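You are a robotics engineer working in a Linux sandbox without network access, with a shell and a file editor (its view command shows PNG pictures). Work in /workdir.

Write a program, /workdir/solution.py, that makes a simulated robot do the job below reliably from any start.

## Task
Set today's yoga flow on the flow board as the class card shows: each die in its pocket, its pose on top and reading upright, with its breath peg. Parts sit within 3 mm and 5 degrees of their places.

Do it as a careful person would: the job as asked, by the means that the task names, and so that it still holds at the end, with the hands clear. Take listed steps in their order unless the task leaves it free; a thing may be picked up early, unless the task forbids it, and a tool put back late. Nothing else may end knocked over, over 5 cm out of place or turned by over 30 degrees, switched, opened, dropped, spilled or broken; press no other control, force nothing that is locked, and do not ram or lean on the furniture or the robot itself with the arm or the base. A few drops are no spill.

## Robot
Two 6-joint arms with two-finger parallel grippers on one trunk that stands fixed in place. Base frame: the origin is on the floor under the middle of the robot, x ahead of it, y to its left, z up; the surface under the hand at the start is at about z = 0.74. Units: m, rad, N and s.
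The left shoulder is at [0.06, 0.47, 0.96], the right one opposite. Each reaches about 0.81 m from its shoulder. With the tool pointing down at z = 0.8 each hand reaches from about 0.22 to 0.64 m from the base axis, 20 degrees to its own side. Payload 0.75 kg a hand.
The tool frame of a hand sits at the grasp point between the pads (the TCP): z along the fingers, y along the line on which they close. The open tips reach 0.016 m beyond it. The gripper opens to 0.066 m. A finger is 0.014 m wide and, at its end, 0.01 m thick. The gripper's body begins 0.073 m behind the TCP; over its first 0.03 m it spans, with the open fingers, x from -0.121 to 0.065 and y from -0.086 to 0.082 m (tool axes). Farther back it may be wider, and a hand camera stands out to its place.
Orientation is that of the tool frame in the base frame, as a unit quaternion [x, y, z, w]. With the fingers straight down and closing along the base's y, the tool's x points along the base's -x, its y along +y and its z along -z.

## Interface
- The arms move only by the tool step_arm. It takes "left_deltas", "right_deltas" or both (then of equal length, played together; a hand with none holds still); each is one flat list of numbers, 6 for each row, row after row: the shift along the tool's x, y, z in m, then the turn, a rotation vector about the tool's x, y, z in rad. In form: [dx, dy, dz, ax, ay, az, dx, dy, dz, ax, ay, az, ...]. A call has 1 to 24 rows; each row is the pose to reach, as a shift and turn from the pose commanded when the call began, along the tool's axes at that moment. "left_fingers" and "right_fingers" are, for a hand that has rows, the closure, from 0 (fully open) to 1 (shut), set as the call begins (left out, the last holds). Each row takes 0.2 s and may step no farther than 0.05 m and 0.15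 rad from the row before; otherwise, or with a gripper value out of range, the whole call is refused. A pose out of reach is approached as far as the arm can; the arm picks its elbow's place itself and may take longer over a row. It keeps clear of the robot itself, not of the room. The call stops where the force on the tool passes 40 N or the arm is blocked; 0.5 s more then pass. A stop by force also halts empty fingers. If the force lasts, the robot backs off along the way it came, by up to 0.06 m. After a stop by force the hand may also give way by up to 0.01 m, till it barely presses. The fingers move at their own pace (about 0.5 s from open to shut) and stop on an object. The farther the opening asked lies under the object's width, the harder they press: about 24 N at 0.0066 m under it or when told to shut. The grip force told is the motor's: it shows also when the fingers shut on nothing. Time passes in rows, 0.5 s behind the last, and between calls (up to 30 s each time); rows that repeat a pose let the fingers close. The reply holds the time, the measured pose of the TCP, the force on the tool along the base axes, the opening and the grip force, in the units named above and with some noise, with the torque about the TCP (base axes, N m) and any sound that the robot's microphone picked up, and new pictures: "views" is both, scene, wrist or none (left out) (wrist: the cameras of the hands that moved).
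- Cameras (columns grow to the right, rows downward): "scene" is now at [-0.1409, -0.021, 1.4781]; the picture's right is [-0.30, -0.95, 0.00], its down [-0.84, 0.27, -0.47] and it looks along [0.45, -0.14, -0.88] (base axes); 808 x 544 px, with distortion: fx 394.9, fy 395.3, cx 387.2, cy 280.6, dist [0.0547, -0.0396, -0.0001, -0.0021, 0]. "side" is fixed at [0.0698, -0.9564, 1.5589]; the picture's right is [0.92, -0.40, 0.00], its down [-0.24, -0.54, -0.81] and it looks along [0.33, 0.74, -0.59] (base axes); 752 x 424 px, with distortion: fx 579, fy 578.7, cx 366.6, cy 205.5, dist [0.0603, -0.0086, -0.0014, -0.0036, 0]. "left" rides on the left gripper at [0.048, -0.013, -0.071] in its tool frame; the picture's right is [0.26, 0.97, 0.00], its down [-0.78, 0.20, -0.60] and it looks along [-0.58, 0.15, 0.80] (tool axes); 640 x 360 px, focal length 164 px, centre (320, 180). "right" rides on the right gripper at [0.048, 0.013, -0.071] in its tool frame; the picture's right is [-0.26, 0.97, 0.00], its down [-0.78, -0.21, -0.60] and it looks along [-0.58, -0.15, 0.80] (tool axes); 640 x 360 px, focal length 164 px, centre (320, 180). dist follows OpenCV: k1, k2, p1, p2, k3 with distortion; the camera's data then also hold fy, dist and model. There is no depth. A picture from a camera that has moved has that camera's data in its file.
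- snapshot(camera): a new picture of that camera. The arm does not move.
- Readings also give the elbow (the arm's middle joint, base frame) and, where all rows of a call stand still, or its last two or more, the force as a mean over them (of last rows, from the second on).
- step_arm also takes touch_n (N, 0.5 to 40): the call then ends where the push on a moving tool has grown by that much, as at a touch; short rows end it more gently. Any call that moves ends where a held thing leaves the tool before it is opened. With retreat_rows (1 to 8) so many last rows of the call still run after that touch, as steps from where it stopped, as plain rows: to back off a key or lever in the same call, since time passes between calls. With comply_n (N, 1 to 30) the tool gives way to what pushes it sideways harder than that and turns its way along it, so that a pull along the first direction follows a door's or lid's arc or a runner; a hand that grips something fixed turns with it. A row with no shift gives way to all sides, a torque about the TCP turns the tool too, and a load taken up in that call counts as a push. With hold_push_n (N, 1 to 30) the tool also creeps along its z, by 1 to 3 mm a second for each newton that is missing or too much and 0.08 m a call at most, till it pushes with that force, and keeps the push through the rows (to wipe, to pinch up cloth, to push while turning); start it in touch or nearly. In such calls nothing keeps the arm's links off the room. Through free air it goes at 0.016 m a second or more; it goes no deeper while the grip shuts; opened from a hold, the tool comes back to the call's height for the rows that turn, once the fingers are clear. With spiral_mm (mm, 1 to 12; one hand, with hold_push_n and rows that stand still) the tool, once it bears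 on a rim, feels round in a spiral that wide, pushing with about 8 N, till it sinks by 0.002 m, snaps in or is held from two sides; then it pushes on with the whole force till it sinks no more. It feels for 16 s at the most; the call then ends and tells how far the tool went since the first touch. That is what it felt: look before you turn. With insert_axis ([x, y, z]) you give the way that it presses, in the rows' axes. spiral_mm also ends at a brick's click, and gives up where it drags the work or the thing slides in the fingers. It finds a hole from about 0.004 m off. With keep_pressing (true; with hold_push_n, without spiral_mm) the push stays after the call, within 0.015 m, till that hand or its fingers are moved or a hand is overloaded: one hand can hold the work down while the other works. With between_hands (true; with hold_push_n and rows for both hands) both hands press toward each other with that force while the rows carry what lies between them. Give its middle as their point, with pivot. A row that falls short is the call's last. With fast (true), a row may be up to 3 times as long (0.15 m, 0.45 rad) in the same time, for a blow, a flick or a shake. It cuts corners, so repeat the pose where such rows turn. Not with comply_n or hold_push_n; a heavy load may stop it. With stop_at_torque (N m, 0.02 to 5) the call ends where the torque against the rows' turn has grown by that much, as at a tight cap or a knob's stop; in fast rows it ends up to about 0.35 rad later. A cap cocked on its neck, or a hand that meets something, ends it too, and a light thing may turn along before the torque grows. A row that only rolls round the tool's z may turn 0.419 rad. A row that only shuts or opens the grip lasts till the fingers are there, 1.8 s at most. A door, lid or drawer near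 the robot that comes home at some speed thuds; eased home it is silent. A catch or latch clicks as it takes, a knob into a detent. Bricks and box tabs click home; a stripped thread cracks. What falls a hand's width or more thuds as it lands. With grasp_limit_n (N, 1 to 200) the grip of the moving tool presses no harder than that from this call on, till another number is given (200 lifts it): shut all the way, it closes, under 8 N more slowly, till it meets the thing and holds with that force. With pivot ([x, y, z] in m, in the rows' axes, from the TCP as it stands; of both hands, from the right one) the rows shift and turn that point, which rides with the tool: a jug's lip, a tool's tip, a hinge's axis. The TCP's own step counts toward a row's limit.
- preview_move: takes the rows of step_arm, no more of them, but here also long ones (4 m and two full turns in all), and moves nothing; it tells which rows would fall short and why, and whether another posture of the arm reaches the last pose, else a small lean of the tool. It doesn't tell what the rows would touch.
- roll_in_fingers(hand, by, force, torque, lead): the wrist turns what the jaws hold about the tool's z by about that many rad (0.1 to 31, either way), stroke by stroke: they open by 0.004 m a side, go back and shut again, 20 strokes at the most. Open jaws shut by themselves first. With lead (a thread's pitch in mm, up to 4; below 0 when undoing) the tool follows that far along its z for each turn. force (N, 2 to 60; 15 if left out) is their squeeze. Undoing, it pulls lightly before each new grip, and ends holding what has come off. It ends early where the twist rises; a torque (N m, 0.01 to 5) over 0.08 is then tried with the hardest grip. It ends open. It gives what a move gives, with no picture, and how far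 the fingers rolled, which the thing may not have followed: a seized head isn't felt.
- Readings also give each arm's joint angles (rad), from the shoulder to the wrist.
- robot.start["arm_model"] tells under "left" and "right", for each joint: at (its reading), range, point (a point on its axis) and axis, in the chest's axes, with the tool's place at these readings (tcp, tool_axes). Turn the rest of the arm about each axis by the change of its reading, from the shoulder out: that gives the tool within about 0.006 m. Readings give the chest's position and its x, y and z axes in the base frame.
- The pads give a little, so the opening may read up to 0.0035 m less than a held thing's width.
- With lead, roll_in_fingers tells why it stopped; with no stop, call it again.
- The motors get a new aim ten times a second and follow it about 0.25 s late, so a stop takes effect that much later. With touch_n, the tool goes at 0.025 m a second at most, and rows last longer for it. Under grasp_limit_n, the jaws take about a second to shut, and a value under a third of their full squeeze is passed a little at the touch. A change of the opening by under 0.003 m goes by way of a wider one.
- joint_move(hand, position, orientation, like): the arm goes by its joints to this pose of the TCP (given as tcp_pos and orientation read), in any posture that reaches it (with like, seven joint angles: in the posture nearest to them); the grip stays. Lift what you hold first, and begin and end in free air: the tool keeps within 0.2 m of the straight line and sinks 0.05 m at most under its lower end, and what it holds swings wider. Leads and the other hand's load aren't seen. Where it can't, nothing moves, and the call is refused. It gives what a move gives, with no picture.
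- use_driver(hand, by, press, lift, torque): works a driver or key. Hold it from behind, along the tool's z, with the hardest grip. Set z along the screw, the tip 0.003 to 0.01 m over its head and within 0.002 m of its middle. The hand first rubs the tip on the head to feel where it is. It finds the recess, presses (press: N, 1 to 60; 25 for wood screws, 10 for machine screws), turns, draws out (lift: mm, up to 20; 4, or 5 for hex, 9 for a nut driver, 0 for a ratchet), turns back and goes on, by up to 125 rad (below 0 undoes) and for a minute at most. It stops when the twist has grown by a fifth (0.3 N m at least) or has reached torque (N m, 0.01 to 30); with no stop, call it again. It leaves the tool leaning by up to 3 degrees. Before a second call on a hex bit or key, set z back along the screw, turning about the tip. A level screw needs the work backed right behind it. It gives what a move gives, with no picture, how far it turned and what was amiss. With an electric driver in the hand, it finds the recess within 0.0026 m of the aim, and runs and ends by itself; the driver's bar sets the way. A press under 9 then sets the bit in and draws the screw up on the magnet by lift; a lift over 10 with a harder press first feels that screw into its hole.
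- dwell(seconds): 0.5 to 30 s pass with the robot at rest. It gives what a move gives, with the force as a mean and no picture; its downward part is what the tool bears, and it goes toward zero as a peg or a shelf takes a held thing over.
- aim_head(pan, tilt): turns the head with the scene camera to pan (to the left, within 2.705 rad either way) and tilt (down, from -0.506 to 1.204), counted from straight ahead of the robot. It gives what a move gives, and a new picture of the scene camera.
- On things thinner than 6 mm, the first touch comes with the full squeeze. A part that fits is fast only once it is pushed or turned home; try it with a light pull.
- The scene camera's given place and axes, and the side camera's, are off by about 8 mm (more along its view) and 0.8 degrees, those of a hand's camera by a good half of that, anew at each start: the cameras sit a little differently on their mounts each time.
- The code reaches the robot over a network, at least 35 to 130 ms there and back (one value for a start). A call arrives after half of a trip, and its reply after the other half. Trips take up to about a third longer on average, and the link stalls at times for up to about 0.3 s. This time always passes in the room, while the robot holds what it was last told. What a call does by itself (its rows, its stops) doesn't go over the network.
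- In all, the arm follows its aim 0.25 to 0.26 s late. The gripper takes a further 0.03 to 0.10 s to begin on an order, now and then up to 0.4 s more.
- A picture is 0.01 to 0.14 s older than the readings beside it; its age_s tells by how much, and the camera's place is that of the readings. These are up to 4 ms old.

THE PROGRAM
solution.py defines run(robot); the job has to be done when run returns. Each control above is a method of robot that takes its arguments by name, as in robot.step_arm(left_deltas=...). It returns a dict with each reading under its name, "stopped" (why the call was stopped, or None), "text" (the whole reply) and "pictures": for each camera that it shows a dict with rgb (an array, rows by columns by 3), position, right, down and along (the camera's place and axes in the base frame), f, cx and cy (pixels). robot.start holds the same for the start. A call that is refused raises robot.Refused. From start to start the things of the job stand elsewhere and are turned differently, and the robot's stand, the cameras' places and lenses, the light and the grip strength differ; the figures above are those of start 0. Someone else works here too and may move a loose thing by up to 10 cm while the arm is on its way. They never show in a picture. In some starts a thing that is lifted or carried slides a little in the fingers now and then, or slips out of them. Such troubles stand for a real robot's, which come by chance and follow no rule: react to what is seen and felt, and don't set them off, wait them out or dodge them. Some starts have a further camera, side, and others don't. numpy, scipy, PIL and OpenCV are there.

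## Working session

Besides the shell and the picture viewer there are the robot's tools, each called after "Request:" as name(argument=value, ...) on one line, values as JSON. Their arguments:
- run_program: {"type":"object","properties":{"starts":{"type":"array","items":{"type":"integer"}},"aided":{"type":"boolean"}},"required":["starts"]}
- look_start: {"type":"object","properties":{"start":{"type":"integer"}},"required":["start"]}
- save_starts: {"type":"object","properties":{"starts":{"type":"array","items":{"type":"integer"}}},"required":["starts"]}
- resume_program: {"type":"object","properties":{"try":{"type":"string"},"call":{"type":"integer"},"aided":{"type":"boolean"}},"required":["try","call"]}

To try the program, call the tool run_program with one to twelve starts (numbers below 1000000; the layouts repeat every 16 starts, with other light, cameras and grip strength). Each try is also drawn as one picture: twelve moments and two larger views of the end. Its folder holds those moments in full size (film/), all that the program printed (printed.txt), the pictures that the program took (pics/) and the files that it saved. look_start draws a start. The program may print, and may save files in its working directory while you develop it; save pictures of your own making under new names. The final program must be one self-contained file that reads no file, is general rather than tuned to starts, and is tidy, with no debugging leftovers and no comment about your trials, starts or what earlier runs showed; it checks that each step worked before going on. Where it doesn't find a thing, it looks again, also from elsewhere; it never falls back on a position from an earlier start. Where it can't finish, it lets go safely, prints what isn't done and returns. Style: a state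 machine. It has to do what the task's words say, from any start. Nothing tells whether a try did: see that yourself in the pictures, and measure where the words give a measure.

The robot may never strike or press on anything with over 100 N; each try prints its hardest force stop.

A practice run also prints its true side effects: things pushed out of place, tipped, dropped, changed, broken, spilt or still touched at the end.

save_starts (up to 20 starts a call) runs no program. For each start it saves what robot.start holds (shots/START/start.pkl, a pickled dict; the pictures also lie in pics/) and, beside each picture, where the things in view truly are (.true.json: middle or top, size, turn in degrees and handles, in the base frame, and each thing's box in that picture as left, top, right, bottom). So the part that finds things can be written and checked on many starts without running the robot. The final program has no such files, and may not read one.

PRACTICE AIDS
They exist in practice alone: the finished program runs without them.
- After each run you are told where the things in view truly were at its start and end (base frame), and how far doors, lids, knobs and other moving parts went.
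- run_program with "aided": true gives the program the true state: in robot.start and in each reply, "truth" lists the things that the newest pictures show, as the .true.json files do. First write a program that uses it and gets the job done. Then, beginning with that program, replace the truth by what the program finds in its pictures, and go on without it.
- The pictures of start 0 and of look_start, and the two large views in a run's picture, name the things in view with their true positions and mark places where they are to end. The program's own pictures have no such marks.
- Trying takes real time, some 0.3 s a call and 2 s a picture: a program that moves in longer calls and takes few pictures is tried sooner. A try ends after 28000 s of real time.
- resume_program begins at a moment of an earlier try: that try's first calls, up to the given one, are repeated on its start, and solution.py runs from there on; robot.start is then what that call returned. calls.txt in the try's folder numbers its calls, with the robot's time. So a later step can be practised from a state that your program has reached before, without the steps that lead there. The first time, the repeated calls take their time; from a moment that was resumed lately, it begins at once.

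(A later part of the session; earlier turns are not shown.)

```bash
cd /workdir && cat src/plan.py; ls runs | tail -30; df -h /workdir | tail -1; nproc
```

```text
# ---------------------------------------------------------------- room for the hand

def box_points(low, high, spacing):
    """Points on the faces of a box."""
    points = grid(*[np.linspace(a, b, int(np.ceil((b - a) / spacing)) + 1) for a, b in zip(low, high)])
    return points[(np.isclose(points, low) | np.isclose(points, high)).any(1)]


def filled(corners, spacing):
    """Points that fill the convex body with these corners."""
    t = np.linspace(0, 1, 16)[:, None, None, None]
    points = np.r_[corners, (t * corners + (1 - t) * corners[:, None]).reshape(-1, 3)]
    return points[np.unique(np.round(points / spacing), axis=0, return_index=True)[1]]


@functools.lru_cache(None)
def gripper_points(hand, opening):
    """Points on the gripper, in the tool frame."""
    y = SIDE[hand] * 0.013
    boxes = HAND_BOXES + [((0.036, y - 0.015, -0.092), (0.066, y + 0.015, -0.064))]
    return np.concatenate([box_points(np.subtract(low, 0.004), np.add(high, 0.004), 0.013) for low, high in boxes] + [
        filled(finger_points(piece, opening, side), spacing) for side in (-1, 1)
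        for piece, spacing in zip([FINGER_PIECES[0] + PAD_BACK] + FINGER_PIECES[1:], (0.005, 0.012, 0.012))])


class Terrain:
    """Height maps of what stands round about, grown by each of the margins. Loose parts also grow upward."""
    CELL, ORIGIN, SHAPE = 0.002, np.array([-0.1, -0.95]), (550, 950)

    def __init__(self, fixed, loose):
        self.maps = []
        for margin in RISK_BY_MARGIN:
            heights = np.full(self.SHAPE, TABLE, np.float32)
            bodies = [(corners[:, 2].max(), corners) for corners in fixed]
            bodies += [(corners[:, 2].max() + margin, corners) for corners in loose]
            for top, corners in sorted(bodies, key=lambda body: body[0]):
                outline = ((corners[:, None, :2] + margin * RING[::2, :2] - self.ORIGIN) / self.CELL).reshape(-1, 2)
                cv2.fillConvexPoly(heights, cv2.convexHull(np.round(outline[:, ::-1] * 4).astype(np.int32)), float(top), shift=2)
            self.maps.append(heights)

    def headroom(self, points):
        """Least height of the points over each map."""
        i, j = np.clip(((points[:, :2] - self.ORIGIN) / self.CELL + 0.5).astype(int), 0, np.subtract(self.SHAPE, 1)).T
        return [(points[:, 2] - heights[i, j]).min() for heights in self.maps]

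    def risk(self, points):
        return next((risk for risk, room in zip(RISK_BY_MARGIN.values(), self.headroom(points)) if room > -0.001), np.inf)


def strain(hand, q):
    """How awkward a posture is; without limit where the joints end or the hand's camera block would meet the forearm."""
    if q is None or (q > Q_HIGH).any() or (q < Q_LOW).any():
        return np.inf
    if q[4] > 1.3:
        forearm = (rz(-SIDE[hand] * q[5]) @ ry(-q[4]))[:, 2]
        if np.linalg.norm(np.cross(CAMERA_BLOCK + HAND * UP, forearm), axis=1)[CAMERA_BLOCK @ forearm < 0].min(initial=1) < 0.048:
            return np.inf
    near_ends = 0.6 * (max(q[1] - 1.1, 0) / 0.095) ** 2 + 0.4 * (max(0.8 - q[2], 0) / 0.42) ** 2 + 0.6 * max(0.6 - q[4], 0)
    return 0.05 * q[3] ** 2 + 0.01 * q[5] ** 2 + near_ends


def pose_cost(arm, G, opening, terrain):
    """The cost of bringing the tool straight down to G."""
    cost = strain(arm.hand, arm.joints(G))
    if cost < np.inf:
        cost = max(cost, strain(arm.hand, arm.joints(moved(G, HOVER * UP))))
    return cost + terrain.risk(apply(G, gripper_points(arm.hand, opening))) if cost < np.inf else cost


def joint_path(hand, stops):
    """Joint angles in even steps through the stops, each step short enough for one row."""
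    path = [stops[0]]
    for a, b in zip(stops, stops[1:]):
        poses = [fk(hand, q) for q in np.linspace(a, b, 9)]
        distance, angle = 8 * np.max([gap(A, B) for A, B in zip(poses, poses[1:])], 0)
        path.extend(np.linspace(a, b, int(np.ceil(max(distance / 0.028, angle / 0.105))) + 1)[1:])
    return path


def raised(arm, T, height):
    """Joint angles for the tool lifted to at least that height, and drawn toward the shoulder if it must be."""
    T = moved(T, max(0.0, height - T[2, 3]) * UP)
    inward = unit((SHOULDER[arm.hand] - T[:3, 3]) * [1, 1, 0])
    postures = (arm.joints(moved(T, k * 0.015 * inward)) for k in range(12))
    return next((q for q in postures if q is not None and q[2] > 0.33), None)


def route(arm, G, terrain, points):
    """The lowest way to G along which these points of the tool stay well above everything, or None."""
    def headroom(q):
        return terrain.headroom(apply(arm.placed(q), points))[0]

    goal = arm.joints(G)
    wanted = min(0.02, headroom(arm.q) - 0.003, headroom(goal) - 0.003)
    for height in (0.0, 0.84, 0.87, 0.9, 0.94, 1.0, 1.06):
        stops = [arm.q, raised(arm, arm.T, height), raised(arm, G, height), goal]
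        if all(q is not None for q in stops):
            path = joint_path(arm.hand, stops)
            if all(headroom(q) >= wanted and headroom((q + before) / 2) >= wanted and q[4] > 0.1
                   for before, q in zip(path, path[1:])):
                return path[1:]
    return None


# ---------------------------------------------------------------- series of grasps

class Kind:
    """What all dice or all pegs share.

    A hold has the attitude of the part as seen from the hand's heading, its place in the tool, its width, the angle by
    which it may settle when let go, and the costs of gripping and of leaving it so."""

    def __init__(self, name, sight, corners, sink, holds, spins, tilt_costs):
        self.name, self.sight, self.corners, self.sink, self.spins = name, sight, corners, sink, spins
        self.foot, self.radius = -corners[:, 2].min(), corners[:, 0].max()
        self.holds, self.grips, self.widths, self.slacks, self.grip_costs, self.rest_costs = map(np.array, zip(*holds))
        self.round = len(spins) > 1
        self.tilts, self.tilt_costs = np.radians(list(tilt_costs)), np.array(list(tilt_costs.values()))
        marks = UP if self.round else np.eye(3)
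        attitudes = np.round([rz(yaw) @ hold @ marks for yaw in YAWS for hold in self.holds], 2).reshape(len(YAWS) * len(holds), -1)
        self.rests = np.unique(attitudes + 0.0, axis=0, return_inverse=True)[1].reshape(len(YAWS), -1)
        self.swings = [(h, t) + landing for h, hold in enumerate(self.holds) for t, tilt in enumerate(self.tilts)
                       for landing in self.landings(ry(tilt - np.pi) @ hold)]

    def opening(self, h):
        return min(self.widths[h] + 0.012, FULL_OPENING)

    def landings(self, R):
        """Holds and tilts in which a part with attitude R in the tool can be let go, and by what angle it then settles."""
        for t, tilt in enumerate(self.tilts):
            agreement = (self.holds * (ry(np.pi - tilt) @ R)).sum(1)
            cosines = agreement[:, 2] if self.round else (agreement.sum(1) - 1) / 2
            h = int(cosines.argmax())
            angle = np.arccos(min(cosines[h], 1))
            if angle < self.slacks[h]:
                yield h, t, angle

    def grasps(self, W):
        """Holds, tilts and tool poses with which a part at pose W can be gripped."""
        frames = [(h, W[:3, :3] @ spin @ hold.T) for spin in self.spins for h, hold in enumerate(self.holds)]
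        upmost = max(frame[2, 2] for _, frame in frames)
        return [(h, t, pose(frame @ ry(np.pi - tilt), W[:3, 3]) @ pose(p=-self.grips[h]))
                for h, frame in frames if frame[2, 2] > upmost - 0.01 for t, tilt in enumerate(self.tilts)]

    def squared(self, R, h):
        """The attitude of hold h that is nearest to R."""
        return rot(np.cross(R[:, 2], self.holds[h, :, 2])) @ R if self.round else self.holds[h]

    def gripped(self, H, h):
        """The pose in the tool that the closing fingers give a part: between them, and a peg square to them."""
        axis = unit(H[:3, 2] * ((0, 1, 0) if self.grips[h, 1] else (1, 0, 1))) if self.round else H[:3, 2]
        return pose(rot(np.cross(H[:3, 2], axis)) @ H[:3, :3], (H[0, 3], self.grips[h, 1], H[2, 3]))

    def resting(self, R, place):
        """The pose with attitude R in which the part touches the table at this place."""
        return pose(R, (place[0], place[1], TABLE - (self.corners @ R[2]).min()))


YAWS = np.arange(24) * np.pi / 12
DIE = Kind("die", sight_die, DIE_CORNERS, POCKET_DEPTH,
           [(turn, GRIP, 0.04, 0.55, 0.0, 0.0) for turn in TURNS]
           + [(rz(np.pi / 4) @ turn, GRIP, 0.055, 0.2, 1.5, 0.0) for turn in TURNS],
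           [np.eye(3)], {-30: 0.1, -15: 0.05, 0: 0.02, 15: 0.0, 30: 0.0, 45: 0.05, 55: 0.15})
PEG = Kind("peg", sight_peg, np.r_[HEAD_CORNERS, STEM_CORNERS], -STEM_END - HEAD_HALF,
           [(ry(k * np.pi / 2), GRIP, 0.018, 0.4 if k % 2 else 0.12, 0.0, cost) for k, cost in enumerate((1.0, 0.0, 0.5, 0.0))]
           + [(rz(yaw) @ rx(s * np.pi / 2), GRIP - (aside, s * 0.0055, 0), 0.031, 0.4, 0.8 + abs(yaw) + 100 * abs(aside), 0.0)
              for s, yaw, aside in grid((-1, 1), (0, -YAWS[1], YAWS[1]), (0, -0.003, 0.003))],
           [rz(yaw) for yaw in YAWS], {-40: 0.4, -35: 0.35, -30: 0.3, 0: 0.2, 15: 0.05, 30: 0.0, 40: 0.1, 50: 0.3, 55: 0.4, 60: 0.5})


def settling_cost(angle):
    return 2.0 * angle ** 2


class Planner:
    """The cheapest series of grasps that brings a part to its goal, by way of free spots on the table where need be.

    Without a goal, any free spot will do."""

    def __init__(self, arms, terrain, kind, goal, spots, shunned):
        self.arms, self.terrain, self.kind, self.goal, self.spots, self.shunned = arms, terrain, kind, goal, spots, shunned
        finish = np.full((len(arms), len(kind.holds), len(kind.tilts)), np.inf)
        for h, t, G in [] if goal is None else kind.grasps(goal):
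            finish[:, h, t] = np.minimum(finish[:, h, t], [self.cost(arm, G, h) + kind.tilt_costs[t] for arm in arms])
        self.direct = self.by_swinging(finish, 0.01)
        self.held, self.parked, self.picked = self.direct, None, None

    def revise(self):
        """The part had to be set down; if the plan had it go straight to its goal, that grasp is trusted less."""
        if self.direct[self.picked] <= self.held[self.picked]:
            self.direct[self.picked] += 1.5
            self.held, self.parked = self.direct, None

    def cost(self, arm, G, h):
        cost = pose_cost(arm, G, self.kind.opening(h), self.terrain)
        for hand, failed in self.shunned if cost < np.inf else []:
            distance, angle = gap(G, failed)
            cost += 0.7 * (hand == arm.hand and distance < 0.02 and angle < 0.4)
        return cost

    def by_swinging(self, ends, slack):
        """The cost to go of each hold and tilt, given that of letting go in each."""
        held = np.full_like(ends, np.inf)
        for h, t, h2, t2, angle in self.kind.swings:
            if angle < slack:
                held[:, h, t] = np.minimum(held[:, h, t], ends[:, h2, t2] + settling_cost(angle))
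        return held

    def add_spots(self):
        """Lets the plan set the part down and take it anew. The axes are arm, spot, yaw, hold and tilt."""
        kind = self.kind
        if self.parked is not None or not len(self.spots):
            return
        heights, levels = np.unique(np.round(-(kind.holds[:, 2] @ kind.corners.T).min(1), 2), return_inverse=True)
        reach = np.array([[[[[self.cost(arm, tool((*spot[:2], TABLE + height), yaw, tilt) @ pose(p=-GRIP), 0) for tilt in kind.tilts]
                             for height in heights] for yaw in YAWS] for spot in self.spots] for arm in self.arms])
        reach = reach[:, :, :, levels] + kind.tilt_costs
        for _ in range(3):
            taken = (reach + (self.held + kind.grip_costs[:, None])[:, None, None]).min((0, 4))
            best = np.stack([taken[:, kind.rests == k].min(1) for k in range(kind.rests.max() + 1)], 1)
            best = np.minimum(best, REGRASP_COST) if self.goal is None else best
            self.parked = reach + (best[:, kind.rests] + REGRASP_COST + kind.rest_costs)[None, ..., None]
            self.held = np.minimum(self.direct, self.by_swinging(self.parked.min((1, 2)), np.inf))

    def pick(self, W, stands=()):
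        """The cost of the whole plan, and the arm, the tool pose and the hold of its first grasp.

        Of the arms and poses that have stood ready for it, the last is preferred and those given up are avoided."""
        def first(arm, G, h, t):
            near = [arm is other and gap(G, stand)[1] < 0.2 for other, stand in stands]
            given_up = any(near) or any(arm is other and arm is not stands[-1][0] for other, _ in stands)
            return self.cost(arm, G, h) + self.kind.grip_costs[h] + self.kind.tilt_costs[t] + (-0.3 if any(near[-1:]) else 4 * given_up)

        def cheapest():
            options = [(self.held[a, h, t] + first(arm, G, h, t), arm, G, h, (a, h, t))
                       for h, t, G in self.kind.grasps(W) for a, arm in enumerate(self.arms) if self.held[a, h, t] < np.inf]
            return min(options, key=lambda option: option[0], default=(np.inf, None, None, None, None))

        if cheapest()[0] > REGRASP_COST + 0.3:
            self.add_spots()
        *grasp, self.picked = cheapest()
        return grasp

    def put(self, arm, H, h):
        """Where to bring the part that the arm holds at H: its pose there (None if nowhere), and whether that is its goal."""
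        kind = self.kind
        goals = [] if self.goal is None else [self.goal @ pose(spin) for spin in kind.spins]
        options = [(np.inf, None, False)] + [(self.cost(arm, moved(W @ inv(H), 0.003 * UP), h), W, True) for W in goals]
        if min(cost for cost, _, _ in options) > REGRASP_COST + 0.3:
            self.add_spots()
        for h2, t, angle in kind.landings(H[:3, :3]) if self.parked is not None else []:
            R = ry(np.pi - kind.tilts[t]) @ H[:3, :3]
            R = kind.squared(R, h2) if angle < 0.12 else R
            costs = np.minimum(self.parked[self.arms.index(arm), :, :, h2, t], 50) + settling_cost(angle)
            for index in np.argsort(costs, None)[:40 if costs.min() < 50 else None]:
                s, k = np.unravel_index(index, costs.shape)
                W = kind.resting(rz(YAWS[k]) @ R, self.spots[s])
                options.append((costs[s, k] + 0.5 * self.cost(arm, W @ inv(H), h), W, False))
        return min(options, key=lambda option: option[0])[1:]


def filling_order(arms, terrain, board, places):
    """Tables by the set of filled places (a bit each) and the next place: what filling it costs, and what it costs the rest."""
    count = len(places)
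    sets = np.arange(2 ** count)
    members = (sets[:, None] >> np.arange(count)) & 1
    ways = []
    for place in places:
        kind = place.kind
        costs = [(pose_cost(arm, G, kind.opening(h), terrain) + kind.tilt_costs[t] + kind.grip_costs[h], arm, G, h)
                 for h, t, G in kind.grasps(board @ place.P) for arm in arms]
        ways.append([(cost, apply(G, gripper_points(arm.hand, kind.opening(h)))) for cost, arm, G, h in costs if cost < np.inf])
    risks = [np.zeros((len(options), count)) for options in ways]
    for j, other in enumerate(places):
        obstacle = Terrain([], [apply(board @ other.P, other.kind.corners)])
        for i, options in enumerate(ways):
            risks[i][:, j] = [min(obstacle.risk(points), NO_WAY) for _, points in options]
    step = np.zeros((len(sets), count))
    for i, options in enumerate(ways):
        step[:, i] = np.min([cost + (members * row).max(1) for (cost, _), row in zip(options, risks[i])] + [np.full(len(sets), NO_WAY)], 0)
    is_die = np.array([place.kind is DIE for place in places])
    total = step + 0.25 * np.outer(~members[:, is_die].all(1), ~is_die) + np.where(members, np.inf, 0)
    to_go = np.zeros(len(sets))
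    for filled_set in sets[-2::-1]:
        total[filled_set] += to_go[filled_set | 1 << np.arange(count)]
        to_go[filled_set] = total[filled_set].min()
    return step, total - to_go[:, None]
019_start117
019_start118
019_start96
020_start128
020_start129
020_start130
020_start132
020_start133
020_start134
020_start137
020_start142
021_start128
021_start129
021_start132
021_start133
021_start137
021_start142
022_start134
023_start129
023_start132
023_start133
023_start142
024_start131
024_start135
024_start138
024_start140
024_start143
024_start148
024_start149
024_start164
/dev/vda        252G  4.8G   77G   6% /
2
```

View /workdir/v/b.png

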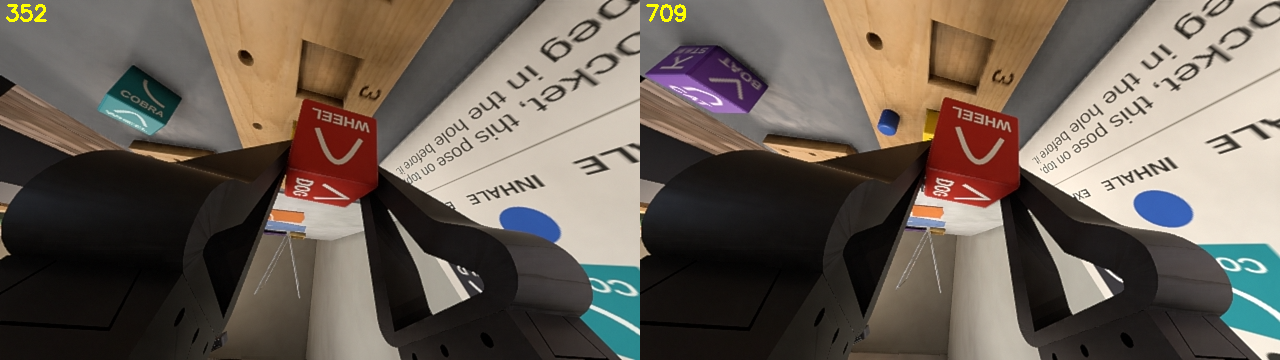

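```bash
cd /workdir && cat dev.py exp/trace.py stats.py; cat src/vis.py
```

```text
import pickle,json,glob,sys,time
from mont import mont
import os
for _m in ['head','ink','geo','vis','see','survey','arm','plan','job']:
    if os.path.exists(f'src/{_m}.py'): exec(compile(open(f'src/{_m}.py').read(),f'src/{_m}.py','exec'))
np.set_printoptions(precision=1,suppress=True,linewidth=200,sign=' ')
def rd(r,h): return pose(Rotation.from_quat(r[h+'_orientation']).as_matrix(), r[h+'_tcp_pos'])
def canvas(view,z=2): return cv2.resize(np.clip(view.rgb[...,::-1],0,255).astype(np.uint8),None,fx=z,fy=z,interpolation=cv2.INTER_CUBIC)
def dots(im,uv,col,z=2,r=1):
    for u in uv:
        if np.abs(u).max()<3000: cv2.circle(im,(int((u[0]+.5)*z*8-4),int((u[1]+.5)*z*8-4)),r*8,col,-1,shift=3)
def looks(runs,tags=None):
    """yield (run, tag, hand, View, state, truth) for logged wrist looks"""
    for run in runs:
        L=pickle.load(open(run+'/log.pkl','rb')); pic=None
        for tag,n,k,r in L:
            if n=='snapshot': pic=r
            if n=='state' and (tags is None or tag in tags):
                h=k['hand']; v=View(pic['pictures'][h],k['T']@k['mount'],k['gain']); v.block_fingers(k['mount'],k['width'])
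                yield run,tag,h,v,k,pic.get('truth')
def surveys(runs):
    for run in runs:
        L=pickle.load(open(run+'/log.pkl','rb'))
        for tag,n,k,r in L:
            if n=='aim_head': yield run,r['pictures']['scene'],r.get('truth')
def layout(s):
    out={}
    for f in sorted(glob.glob(f'shots/{s%16}/pics/*.true.json')):
        d=json.load(open(f))
        for t in (d if isinstance(d,list) else d['things']): out[(t['name'],tuple(t['centre']))]=t
    return list(out.values())
from runlog import load,picture
def cases(pattern,test=lambda c:True):
    for run in sorted(glob.glob('runs/'+pattern)):
        L=load(run)
        for c in pickle.load(open(run+'/cases.pkl','rb')):
            c['run']=run
            if test(c):
                v=View(picture(L,c['n']),c['T']@c['mount'],c['gain']); v.block_fingers(c['mount'],c['width']); yield c,v
FLOW=[(c,0,b) for c,b in zip(DICE,'blue orange orange blue blue orange'.split())]
def light(c,v):
    """a Job with what the case knows"""
    j=Job.__new__(Job); K={'die':DIE,'peg':PEG}; j.board,j.holder=c['board'],c['holder']
    j.loose=[Part(K[k],col,W) for k,col,W in c['loose']]; j.places=places_of(FLOW)
    for p,f in zip(j.places,c['filled']): p.filled=f
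    j.part=min(j.loose,key=lambda p:gap(p.W,c['W'])[0]+(p.colour!=c['colour'])); j.part.W=c['W']; j.place=[p for p in j.places if p.name==c['place']][0]
    class A:
        mount=c['mount']; T=c['T']; hand=c['hand']; width=c['width']
        def look(s): return v
    j.arm=A(); j.H=c['H']; return j
_L={}
def truth(c,name=None):
    if c['run'] not in _L: _L[c['run']]=load(c['run'])
    T=[r.get('truth') for n,nm,k,r in _L[c['run']] if n==c['n'] and not isinstance(r,str)][0] or []
    return [t for t in T if name is None or t['name'].startswith(name)]

def job_at(run,n):
    """the Job as it stood after the last kept state up to call n"""
    S=pickle.load(open(f'runs/{run}/states.pkl','rb')); d=pickle.loads(S[max(k for k in S if k<=n)]); K={'die':DIE,'peg':PEG}
    j=Job.__new__(Job); j.arms=[]; j.places=[]; j.order=j.urgent=None; j.searches=0
    for v in d['arms']: a=Arm.__new__(Arm); vars(a).update(v); j.arms.append(a)
    vars(j).update(d['rest']); j.loose=[Part(K[k],*r) for k,*r in d['loose']]
    for k,c,P,name,f,t in d['places']: j.places.append(Place(K[k],c,P,name)); j.places[-1].filled=f; j.places[-1].tries=t
    j.part=None if d['part'] is None else j.loose[d['part']]; j.place=None if d['place'] is None else j.places[d['place']]; j.arm=None if d['arm'] is None else j.arms[d['arm']]
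    return j


# ======== development trace
import pickle, time, traceback
np.set_printoptions(precision=1,suppress=True,linewidth=200,sign=' ')
LOG=[]; NOTE=[]
def say(*a): NOTE.append(' '.join(str(x) for x in a))
class Spy:
    def __init__(s,r): s.r=r; s.start=r.start; s.Refused=r.Refused; s.t=0; s.n=0; s.things=[]; s.log('start',{},r.start)
    def log(s,n,k,r):
        s.t=r.get('t',s.t); s.things=r.get('truth') or s.things; r=dict(r)
        r['pictures']={c:{x:y for x,y in p.items() if x!='rgb'} for c,p in (r.get('pictures') or {}).items()}; LOG.append((s.n,n,k,r))
    def __getattr__(s,n):
        def f(**k):
            try: r=getattr(s.r,n)(**k)
            except s.Refused as e: LOG.append((s.n,n,k,str(e))); raise
            s.n+=1; s.log(n,k,r)
            if r.get('stopped'): say('    STOP',s.n,r['stopped'])
            m=[l for l in r.get('text','').split('\n') if 'sound' in l or 'heard' in l]
            if m: say('    SOUND',s.n,m)
            return r
        return f
def mm(v): return np.array2string(np.asarray(v)*1e3)
def dg(R): return np.array2string(np.degrees(rotvec(R[:3,:3])))
def desc(a,G):
    z=G[:3,2]; y=G[:3,1]; yaw=heading(np.cross(y,UP)); tilt=np.degrees(np.arctan2(z@rz(yaw)[:,0],-z[2]))
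    return '%s(%d,%d)@%s'%(a.hand[0].upper(),np.degrees(yaw),round(tilt),(G[:3,3]*1e3).round().astype(int))
def wrapped(name,after):
    f=getattr(Job,name)
    def g(self,*a,**k):
        before=None if self.part is None else self.part.W.copy()
        try: r=f(self,*a,**k)
        except (Setback,self.robot.Refused) as e: say('  !!',name,'#%d'%self.robot.n,e); raise
        after(self,r,before,*a); return r
    setattr(Job,name,g)
def st(name,extra=lambda j:''):
    wrapped(name,lambda j,r,b:say('%s #%d t=%.0f ->%s %s'%(name,j.robot.n,j.robot.t,r.name,extra(j))))
st('scoop',lambda j:desc(j.arm,j.arm.T)+' w %.1f'%(j.arm.width*1e3)); st('read'); st('inspect'); st('unblock',lambda j:'=========== %s %s at %s'%(j.place.name,j.part.colour,mm(j.part.W[:3,3]))); st('calibrate'); st('recover'); st('finish'); st('search'); st('set_down'); st('insert'); st('check',lambda j:j.place.filled)
st('survey',lambda j:'%s board %s %.1f spots %d'%(' '.join(p.colour[:3]+('_' if p.kind is PEG and abs(p.W[2,2])<.5 else '') for p in j.loose),mm(j.board[:2,3]),np.degrees(heading(j.board[:3,0])),len(j.spots)))
st('choose',lambda j:'' if j.part is None else '=========== %s %s at %s'%(j.place.name,j.part.colour,mm(j.part.W[:3,3])))
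st('approach',lambda j:desc(j.arm,j.G)+' hold %d'%j.hold)
st('grasp',lambda j:'w %.1f'%(j.arm.width*1e3)); st('carry',lambda j:desc(j.arm,j.G))
wrapped('locate',lambda j,r,b:say('    locate #%d'%j.robot.n,mm(j.part.W[:3,3]-b[:3,3]),dg(j.part.W@inv(b)) if j.part.kind is DIE else j.part.W[:3,2]*10))
def _held(j,r,b,*a):
    H=j.arm.mount@ST[-1] if ST else j.H; e=''
    if getattr(j,'_H',None) is not None and j._n==j.place.tries and j._p is j.part:
        D=j._H; e='d %s %s'%(mm(H[:3,3]-D[:3,3]),dg(H@inv(D)) if j.part.kind is DIE else np.degrees(np.cross(D[:3,2],H[:3,2])))
    j._H,j._n,j._p=H,j.place.tries,j.part; j._last='H %s %s %s'%(mm(H[:3,3]),e,SC[-1])
    if sys._getframe(2).f_code.co_name!='seen_miss': say('    held #%d'%j.robot.n,j._last)
wrapped('sight_held',_held)
def _board(j,r,b,*a):
    B=r; f=FB[-1]; S=j.place.seat(B,j.part.W); foot=(0,0,-j.part.kind.foot); off=j.part.W[:3,:3]@(j.part.W[:3,:3].T@S[:3,:3]@foot if j.part.kind is DIE and 0 else np.array(foot))+j.part.W[:3,3]-apply(S,np.array(foot))
    say('    board #%d %.2f/%d'%(j.robot.n,f.support,f.count),'loc',mm((B@j.place.P-j.board@j.place.P)[:3,3]),'off',mm(off),dg(j.part.W@inv(S)),'F',j.arm.reply[j.arm.hand+'_force'],j._last if sys._getframe(2).f_code.co_name=='seen_miss' else SC[-1])
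wrapped('sight_board',_board)
import sys
FB=[]; _fb=Job.fit_board
def _f2(j,*a): FB.append(_fb(j,*a)); return FB[-1]
Job.fit_board=_f2
_glide=Arm.glide
def _g(a,*goals,**k):
    _glide(a,*goals,**k)
    if sys._getframe(1).f_code.co_name in ('insert','grasp','set_down','scoop'): say('      glide #%d'%a.robot.n,'lag',mm(a.T[:3,3]-goals[-1][:3,3]),'z %.1f'%(a.T[2,3]*1e3))
Arm.glide=_g
SC=['']; ST=[]
for _k in (DIE,PEG):
    def _s(*a,_f=_k.sight):
        s,T=_f(*a); SC.append('s%.2f'%s); ST.append(T) 
        if s<=.4: say('    poor sight %.2f'%s)
        return s,T
    _k.sight=_s
_lp=Job.look_at_part
def _lp2(j):
    s=_lp(j); CASES.append(dict(n=j.robot.n,why=sys._getframe(1).f_code.co_name,hand=j.arm.hand,T=j.arm.T,mount=j.arm.mount,gain=j.arm.gain,width=j.arm.width,H=j.H,kind=j.part.kind.name,colour=j.part.colour,W=j.part.W,board=j.board,place=j.place.name,filled=[p.filled for p in j.places],loose=[(p.kind.name,p.colour,p.W) for p in j.loose],holder=j.holder))
    if s>.05: say('    hidden %.2f'%s)
    return s
Job.look_at_part=_lp2; CASES=[]
_learn=Arm.learn
def _l(a,B,f,pv):
    e=untwist(inv(a.T)@B@inv(f.T)@inv(a.mount)); say('    cal',a.hand,mm(e[:3]),np.degrees(e[3:]),'%.2f/%d'%(f.support,f.count)); _learn(a,B,f,pv)
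Arm.learn=_l
STATES={}
def keep(j,*a):
    STATES[j.robot.n]=pickle.dumps(dict(arms=[{k:v for k,v in vars(a).items() if k not in('robot','reply')} for a in j.arms],
        loose=[(p.kind.name,p.colour,p.W,p.distance) for p in j.loose],places=[(p.kind.name,p.colour,p.P,p.name,p.filled,p.tries) for p in j.places],
        part=j.loose.index(j.part) if j.part in j.loose else None,place=j.places.index(j.place) if j.place else None,arm=j.arms.index(j.arm) if j.arm else None,
        rest={k:getattr(j,k) for k in 'lens gain board card holder woodwork spots G H hold shunned refuted'.split()}))
for _n in ('survey','search','approach','grasp','carry','set_down'): wrapped(_n,keep)
def verdict(spy):
    T=spy.aim_head(pan=.1,tilt=.9)['truth']; b=[t for t in T if t['name']=='flow board'][0]; B=pose(rz(np.radians(b['yaw'])),b['centre']); bad=[]
    for s,(c,p) in enumerate(zip(DICE,'blue orange orange blue blue orange'.split())):
        for nm,X in ((c+' pose die',pocket_point(s)+.021*UP),(p+' breath peg',hole_point(s)+.0175*UP)):
            if not any(t['name']==nm and np.linalg.norm(apply(B,X)-t['centre'])<.004 and abs(apply(B,X)[2]-t['centre'][2])<.0016 and t['tilt']<4 and ('peg' in nm or abs(wrap(t['yaw']-b['yaw'],360))<4) for t in T): bad.append((s+1,nm))
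    print('VERDICT',bad or 'ok')
def run(robot):
    spy=Spy(robot); t0=time.time()
    try:
        Job(spy).run()
        if robot.start.get('truth') is not None: verdict(spy)
    except Exception: say(traceback.format_exc()); print(traceback.format_exc()[-1500:])
    finally:
        print('calls',spy.n,'t',spy.t,'real %.0f cpu %.0f'%(time.time()-t0,time.process_time()))
        if 'replay' in vars(robot): print('\n'.join(NOTE[-robot.replay:]))
        else: pickle.dump(LOG,open('log.pkl','wb')); pickle.dump(CASES,open('cases.pkl','wb')); pickle.dump(STATES,open('states.pkl','wb')); open('trace.txt','w').write('\n'.join(NOTE)+'\n')
import sys,re,glob
for run in sorted(sum((glob.glob('runs/'+a) for a in sys.argv[1:]),[])):
    out=[]; cur=None
    for l in open(run+'/trace.txt'):
        if '=====' in l and 'APPROACH' in l: w=l.split('= ')[1].split(); cur=[w[0][0]+w[1]+w[2][:3]]; out.append(cur); hops=0
        elif cur is None: continue
        elif l.startswith('approach') and 'GRASP' in l: cur.append(re.search(r'[LR]\(.*?\)',l)[0]+('D' if int(l.split()[-1])>=24 else ''))
        elif l.startswith('carry'): cur[-1]+='>'+re.search(r'\(.*?\)',l)[0]; hops=-1
        elif l.startswith('    board') and ' H [' in l: hops+=1
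        elif l.startswith('insert'): cur.append('h%d'%hops)
        elif l.startswith('  !!') and l.split()[1] in 'approach grasp carry set_down insert check recover survey'.split(): cur.append('!!'+' '.join(l.split()[1:])[:60])
        elif l.startswith('check') and 'False' in l: cur.append('!!unseated')
    print(run); print('\n'.join('   '+' '.join(c) for c in out))


# ---------------------------------------------------------------- pictures and model fitting

def camera_mount(hand):
    """Nominal pose of a hand's camera in the tool frame."""
    s = SIDE[hand]
    axes = np.array([[-s * 0.2567, 0.9665, 0], [-0.7754, -s * 0.2060, -0.5970], [-0.5770, -s * 0.1533, 0.8022]]).T
    return pose(rot(rotvec(axes)), [0.048, s * 0.0128, -0.071])


def picture_pose(picture):
    axes = np.c_[picture["right"], picture["down"], picture["along"]]
    return pose(rot(rotvec(axes)), picture["position"])


def sample(image, uv):
    flat = np.clip(uv, -1e4, 1e4).reshape(-1, 1, 2).astype(np.float32)
    if not len(flat):
        return np.zeros(uv.shape[:-1] + image.shape[2:], np.float32)
    parts = [cv2.remap(image, part, None, cv2.INTER_LINEAR, borderMode=cv2.BORDER_REPLICATE)
             for part in np.array_split(flat, len(flat) // 30000 + 1)]
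    return np.concatenate(parts).reshape(uv.shape[:-1] + image.shape[2:])


def finger_points(shape, width, side):
    """Points given as (x, distance outward from the tip's face, z) in mm, placed on one finger."""
    return (np.asarray(shape) * 1e-3 + [0, width / 2, 0]) * [1, side, 1]


class View:
    """One picture as a pinhole camera at pose T; `blocked` marks what the fingers hide."""

    def __init__(self, picture, T, gain=1.0):
        rgb = np.ascontiguousarray(picture["rgb"])
        self.f = np.array([picture["f"], picture.get("fy", picture["f"])], float)
        self.c = np.array([picture["cx"], picture["cy"]], float)
        if picture.get("dist") is not None:
            K = np.array([[self.f[0], 0, self.c[0]], [0, self.f[1], self.c[1]], [0, 0, 1]])
            rgb = cv2.undistort(rgb, K, np.asarray(picture["dist"], float))
        self.rgb = cv2.GaussianBlur(rgb.astype(np.float32), (0, 0), 0.6) * np.float32(gain)
        self.T = T
        self.blocked = np.zeros(rgb.shape[:2], np.uint8)
        self.maps = {}

    def pixels(self, Y):
        return Y[..., :2] / np.maximum(Y[..., 2:], 1e-3) * self.f + self.c

    def project(self, X):
        return self.pixels(apply(inv(self.T), X))

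    def on_plane(self, uv, z):
        """Where the rays through these pixels meet the level plane at height z."""
        rays = np.concatenate([(uv - self.c) / self.f, np.ones(np.shape(uv)[:-1] + (1,))], -1) @ self.T[:3, :3].T
        return self.T[:3, 3] + rays * ((z - self.T[2, 3]) / np.minimum(rays[..., 2:], -1e-3))

    def in_line(self, A, B):
        """Whether two poses lie on much the same line of sight."""
        a, b = apply(inv(self.T), np.array([A[:3, 3], B[:3, 3]]))
        return np.linalg.norm(np.cross(unit(a), b)) < 0.01

    def draw(self, mask, Y):
        """Fills the outline of the convex body with corners Y (camera frame) into the mask."""
        Y = Y[Y[:, 2] > 0.004]
        if len(Y) > 2:
            hull = cv2.convexHull(np.clip(self.pixels(Y), -4000, 4000).astype(np.float32))
            cv2.fillConvexPoly(mask, np.round(hull * 4).astype(np.int32), 1, shift=2)
        return mask

    def block_fingers(self, mount, width):
        for side in (-1, 1):
            for piece in FINGER_PIECES:
                self.draw(self.blocked, apply(inv(mount), finger_points(piece, width, side)))
        self.blocked = cv2.dilate(self.blocked, np.ones((3, 3), np.uint8))

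    def clear(self, uv, mask=None):
        """Which pixels lie in the picture and are not hidden."""
        mask = self.blocked if mask is None else mask
        h, w = mask.shape
        u, v = np.round(np.clip(np.moveaxis(uv, -1, 0), -9, 9999)).astype(int)
        return (u > 0) & (u < w - 1) & (v > 0) & (v < h - 1) & (mask[np.clip(v, 0, h - 1), np.clip(u, 0, w - 1)] == 0)

    def colour(self, name):
        """How much each pixel looks like that material, from 0 to 1."""
        if name not in self.maps:
            if "hsv" not in self.maps:
                self.maps["hsv"] = cv2.cvtColor(cv2.GaussianBlur(self.rgb, (0, 0), 0.5), cv2.COLOR_RGB2HSV)
            self.maps[name] = likeness(self.maps["hsv"], name)
            if name in BREATHS:
                wood = self.colour("wood")
                self.maps[name] = with_blurred_rim(self.maps[name], wood if name == "orange" else 1 - wood)
        return self.maps[name]


def ramp(x, low, high):
    return np.clip((x - low) / (high - low + 1e-12), 0, 1)


def likeness(hsv, name):
    hue, sat, value = hsv[..., 0], hsv[..., 1], hsv[..., 2]
    if name == "black":
        return ramp(value, 0.72 * GREY, 0.5 * GREY) * ramp(sat, 0.6, 0.45)
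    if name == "grey":
        return ramp(sat, 0.24, 0.14) * ramp(value, 0.25 * GREY, 0.45 * GREY)
    centre, spread, pale, deep = COLOURS[name]
    off = np.abs((hue - centre + 180) % 360 - 180)
    if name == "orange":
        sat = sat - np.interp(value / GREY, (0.4, 1.2, 2.0), (0.92, 0.7, 0.53)) + 0.02 * np.clip(29 - hue, -6, 4)
    if name == "yellow":
        sat = sat + 0.025 * np.clip(hue - 43, 0, 8)
    return ramp(off, spread + 4, spread - 2) * ramp(sat, pale, deep) * ramp(value, 0.12 * GREY, 0.25 * GREY)


def with_blurred_rim(own, blend):
    """Blur makes the rim of an orange patch look like wood, and that of a blue one on wood grey; such a rim is thin."""
    rim = cv2.morphologyEx(blend * (own < 0.5), cv2.MORPH_TOPHAT, np.ones((5, 5), np.uint8))
    return np.maximum(own, rim * cv2.dilate(own, np.ones((3, 3), np.uint8)))


def image_normals(view, T, X, along, toward):
    """Pixels of edge points X and the picture's unit normals of the edges, on the side of `toward`."""
    Y = apply(T, X)
    uv = view.pixels(Y)
    t = unit(view.pixels(Y + 1e-4 * along @ T[:3, :3].T) - uv)
    n = np.c_[-t[:, 1], t[:, 0]]
    n *= np.sign(((view.pixels(Y + 1e-4 * toward @ T[:3, :3].T) - uv) * n).sum(1))[:, None]
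    return uv, n, Y[:, 2] > 0.012


def scan_lines(uv, n, reach):
    steps = np.arange(-reach - 2, reach + 2.01, 0.5)
    return steps, uv[:, None] + steps[None, :, None] * n[:, None]


def strongest(steps, strength, reach):
    """Sub-pixel place and height of the best peak of each scan line, near peaks preferred."""
    offsets = steps[1:-1]
    weighted = strength * (np.abs(offsets) <= reach + 0.01) * (1 - 0.3 * (offsets / reach) ** 2)
    i = np.clip(weighted.argmax(1), 1, len(offsets) - 2)
    rows = np.arange(len(i))
    a, b, c = strength[rows, i - 1], strength[rows, i], strength[rows, i + 1]
    shift = 0.25 * (a - c) / np.minimum(a - 2 * b + c, -1e-9)
    return offsets[i] + np.clip(shift, -0.5, 0.5), b * (np.abs(shift) < 0.5) * (weighted.max(1) > 0)


def bright_edges(view, T, X, along, bright, reach, mask, least=0.035):
    """Matches edge points to steps in brightness that rise toward `bright`."""
    uv, n, ahead = image_normals(view, T, X, along, bright)
    steps, lines = scan_lines(uv, n, reach)
    seen = ahead & view.clear(uv, mask)
    level = sample(view.rgb, lines)[..., :2].mean(-1)
    free = view.clear(lines, mask)
    rise = (level[:, 2:] - level[:, :-2]) / (level.max(1, keepdims=True) + 10) * (free[:, 2:] & free[:, :-2])
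    offset, height = strongest(steps, rise, reach)
    return X[seen], (uv + offset[:, None] * n)[seen], n[seen], ramp(height, least * 0.6, least * 2)[seen]


def colour_edges(view, T, X, along, outward, reach, mask, name):
    """Matches outline points to the places where the material `name` ends."""
    uv, n, ahead = image_normals(view, T, X, along, outward)
    steps, lines = scan_lines(uv, n, reach)
    seen = ahead & view.clear(uv, mask) & view.clear(uv + 1.5 * n, mask)
    rgb = sample(view.rgb, lines)
    member = view.colour(name)
    ends = sample(member, lines[:, 1:-1] - 1.75 * n[:, None]) - sample(member, lines[:, 1:-1] + 1.75 * n[:, None])
    change = rgb[:, 2:] - rgb[:, :-2]
    if name != "black":
        change = change - 0.7 * change.mean(-1, keepdims=True)
    free = view.clear(lines, mask)
    strength = np.linalg.norm(change, axis=-1) * ramp(ends, 0.1, 0.45) * (free[:, 2:] & free[:, :-2])
    offset, height = strongest(steps, strength, reach)
    return X[seen], (uv + offset[:, None] * n)[seen], n[seen], ramp(height, 0.01 * GREY, 0.04 * GREY)[seen]


def any_edges(view, T, X, along, outward, reach, mask):
    """Matches outline points to any change of colour or brightness."""
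    uv, n, ahead = image_normals(view, T, X, along, outward)
    steps, lines = scan_lines(uv, n, reach)
    seen = ahead & view.clear(uv, mask)
    rgb, free = sample(view.rgb, lines), view.clear(lines, mask)
    change = np.linalg.norm(rgb[:, 2:] - rgb[:, :-2], axis=-1) / (rgb.max((1, 2))[:, None] + 10)
    offset, height = strongest(steps, change * (free[:, 2:] & free[:, :-2]), reach)
    return X[seen], (uv + offset[:, None] * n)[seen], n[seen], ramp(height, 0.04, 0.14)[seen]


def joined(*matches):
    return [np.concatenate(part) for part in zip(*matches)]


def weighted(match, factor):
    return match[:3] + (match[3] * factor,)


def belief(shift, turn, axes=np.eye(3)):
    """Information matrix of a pose from its spreads (m, rad) along the given axes."""
    A = np.kron(np.eye(2), axes)
    return A @ np.diag(1 / np.r_[np.broadcast_to(shift, 3), np.broadcast_to(turn, 3)] ** 2) @ A.T


class Fit:
    """A model's pose in the camera frame, with how well the picture bore it out."""

    def __init__(self, T, support, count, information):
        self.T, self.support, self.count, self.information = T, support, count, information


def fit_pose(view, T, match, reaches, prior, pivot, expected=None):
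    """Robust least squares on the matches; `prior` ties the pose to `expected`, turning about `pivot`."""
    expected = T if expected is None else expected
    centre = pose(p=pivot)
    fit = Fit(T, 0.0, 0, prior)
    for reach in reaches:
        X, uv, n, w = match(T, reach)
        if len(X) < 6:
            return Fit(T, 0.0, 0, prior)
        scale = max(0.5, reach / 4)
        for _ in range(4):
            Y = apply(T, X)
            r = ((view.pixels(Y) - uv) * n).sum(1)
            g = n * view.f / Y[:, 2:]
            g = np.c_[g, -(g * Y[:, :2]).sum(1) / Y[:, 2]]
            J = np.c_[g, np.cross(Y - pivot, g)]
            weight = w / (1 + (r / scale) ** 2) ** 2 / (2 * scale) ** 2
            H = J.T @ (J * weight[:, None]) + prior
            e = untwist(inv(centre) @ T @ inv(expected) @ centre)
            T = centre @ twist(-np.linalg.solve(H, J.T @ (weight * r) + prior @ e)) @ inv(centre) @ T
        good = (np.abs(r) < 0.9) & (w > 0.02)
        fit = Fit(T, good.mean(), int(good.sum()), H)
    return fit


def fit_mount(view, hand, width):
    """Pose of the camera in the tool frame, from the outline of the finger tips."""
    X, along, outward = [], [], []
    for side in (-1, 1):
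        for a, b, count, first, last in FINGER_OUTLINE:
            a, b = finger_points([a, b], width, side)
            X.append(a + (b - a) * np.linspace(first, last, count)[:, None])
            along.append(np.tile(unit(b - a), (count, 1)))
            outward.append(-side * np.cross(along[-1], X[-1] - camera_mount(hand)[:3, 3]))
    X, along, outward = np.concatenate(X), np.concatenate(along), unit(np.concatenate(outward))
    T = inv(camera_mount(hand))
    _, n, _ = image_normals(view, T, X, along, outward)
    shifts = grid(*[np.linspace(-0.012, 0.012, 21)] * 3)
    uv = view.pixels(apply(T, X) + shifts[:, None])
    level = np.log(view.rgb.mean(2) + 12)
    score = np.clip(sample(level, uv + 2 * n) - sample(level, uv - 2 * n), -0.5, 0.7).mean(1)
    T = pose(p=shifts[score.argmax()]) @ T
    fit = fit_pose(view, T, lambda T, reach: bright_edges(view, T, X, along, outward, reach, view.blocked),
                   (3, 2, 2), belief(0.01, 0.002), apply(T, TIP))
    return inv(fit.T), fit.support


# ---------------------------------------------------------------- outlines of the things

def box_creases(half, spacing):
    """Points on a box's twelve edges, with the normals of the two faces that meet there."""
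    rows = []
    for k in range(3):
        i, j = (k + 1) % 3, (k + 2) % 3
        count = max(2, int(2 * half[k] / spacing))
        for t in (np.arange(count) + 0.5) / count * 2 - 1:
            for si, sj in ((1, 1), (1, -1), (-1, 1), (-1, -1)):
                a, b = si * np.eye(3)[i], sj * np.eye(3)[j]
                rows.append([(a + b + t * np.eye(3)[k]) * half, a, b])
    return np.moveaxis(np.array(rows), 1, 0)


def rounded_outline(creases, radius, eye):
    """The part of the creases, rounded with that radius, that forms the outline seen from `eye`."""
    X, a, b = creases
    along = np.cross(a, b)
    n = unit(np.cross(along, X - eye))
    n *= np.sign((n * (a + b)).sum(1))[:, None]
    keep = ((n * a).sum(1) >= 0) & ((n * b).sum(1) >= 0)
    return (X + radius * n)[keep], along[keep], n[keep]


def likely_poses(view, material, creases, T, pivot, spread, count):
    """Poses of a box near T that put its material inside its outline and none outside, each searched from coarse to fine."""
    X, a, b = (part @ T[:3, :3].T for part in creases)
    random, best = np.random.default_rng(0), np.zeros((count, 6))
    size = np.ptp(view.pixels(X + T[:3, 3]), axis=0).min()
    for scale, blur in zip((1.3, 0.6, 0.3, 0.12), np.clip(size / 60, 0.2, 1) * np.array([6, 4, 2.5, 1.5])):
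        shakes = best[:, None] + scale * random.multivariate_normal(np.zeros(6), spread, (count, 300))
        turns = Rotation.from_rotvec(-shakes.reshape(-1, 6)[:, 3:]).as_matrix().reshape(count, -1, 3, 3)
        Y = (X + T[:3, 3] - pivot) @ turns + pivot + shakes[:, :, None, :3]
        outline = (Y * (a @ turns)).sum(-1) * (Y * (b @ turns)).sum(-1) < 0
        step = (a + b) @ turns * Y[..., 2:] * 1.5 * blur / view.f[0]
        level = cv2.GaussianBlur(view.colour(material), (0, 0), blur)
        contrast = sample(level, view.pixels(Y - step)) - sample(level, view.pixels(Y + step))
        scores = (contrast * outline * view.clear(view.pixels(Y))).sum(-1) / (outline.sum(-1) + 1)
        best = shakes[np.arange(count), scores.argmax(1)]
    return [pose(p=pivot) @ twist(x) @ pose(p=-pivot) @ T for x in best]


def board_rims():
    """Points on the rims of the pockets and holes, with the direction away from the opening."""
    rows = []
    for slot in range(SLOTS):
        for angle in np.arange(4) * np.pi / 2:
            for t in np.linspace(-0.85, 0.85, 10):
                rows.append([pocket_point(slot) + rz(angle) @ [POCKET_HALF, t * POCKET_HALF, 0], rz(angle)[:, 0], [0] * 3])
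        for angle in np.arange(16) * np.pi / 8:
            rows.append([hole_point(slot) + HOLE_RADIUS * rz(angle)[:, 0], rz(angle)[:, 0], [1] * 3])
    X, away, hole = np.moveaxis(np.array(rows, float), 1, 0)
    return X, away, hole[:, 0] > 0


def pocket_point(slot):
    return np.array([(slot - 2.5) * PITCH, POCKET_V, 0])


def hole_point(slot):
    return np.array([(slot - 2.5) * PITCH, HOLE_V, 0])


BOARD_RIMS = board_rims()
BOARD_CREASES = box_creases(BOARD_HALF - BOARD_ROUND, 0.007)
BOARD_CREASES[0] -= [0, 0, BOARD_HALF[2]]


def board_matches(view, mask):
    """The board's frame lies in the middle of its top, x from slot 1 to 6 and y toward the numbers."""
    def match(T, reach):
        eye = inv(T)[:3, 3]
        X, away, hole = BOARD_RIMS
        overhung = ((eye - X) * away).sum(1) > 0.03 * eye[2]
        along = np.cross(away, UP)
        return joined(
            bright_edges(view, T, X[overhung], along[overhung], away[overhung], reach, mask),
            weighted(bright_edges(view, T, *(part[hole & ~overhung] for part in (X, along, away)), reach, mask), 0.4),
            weighted(colour_edges(view, T, *rounded_outline(BOARD_CREASES, BOARD_ROUND, eye), reach, mask, "wood"), 0.5))
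    return match
```

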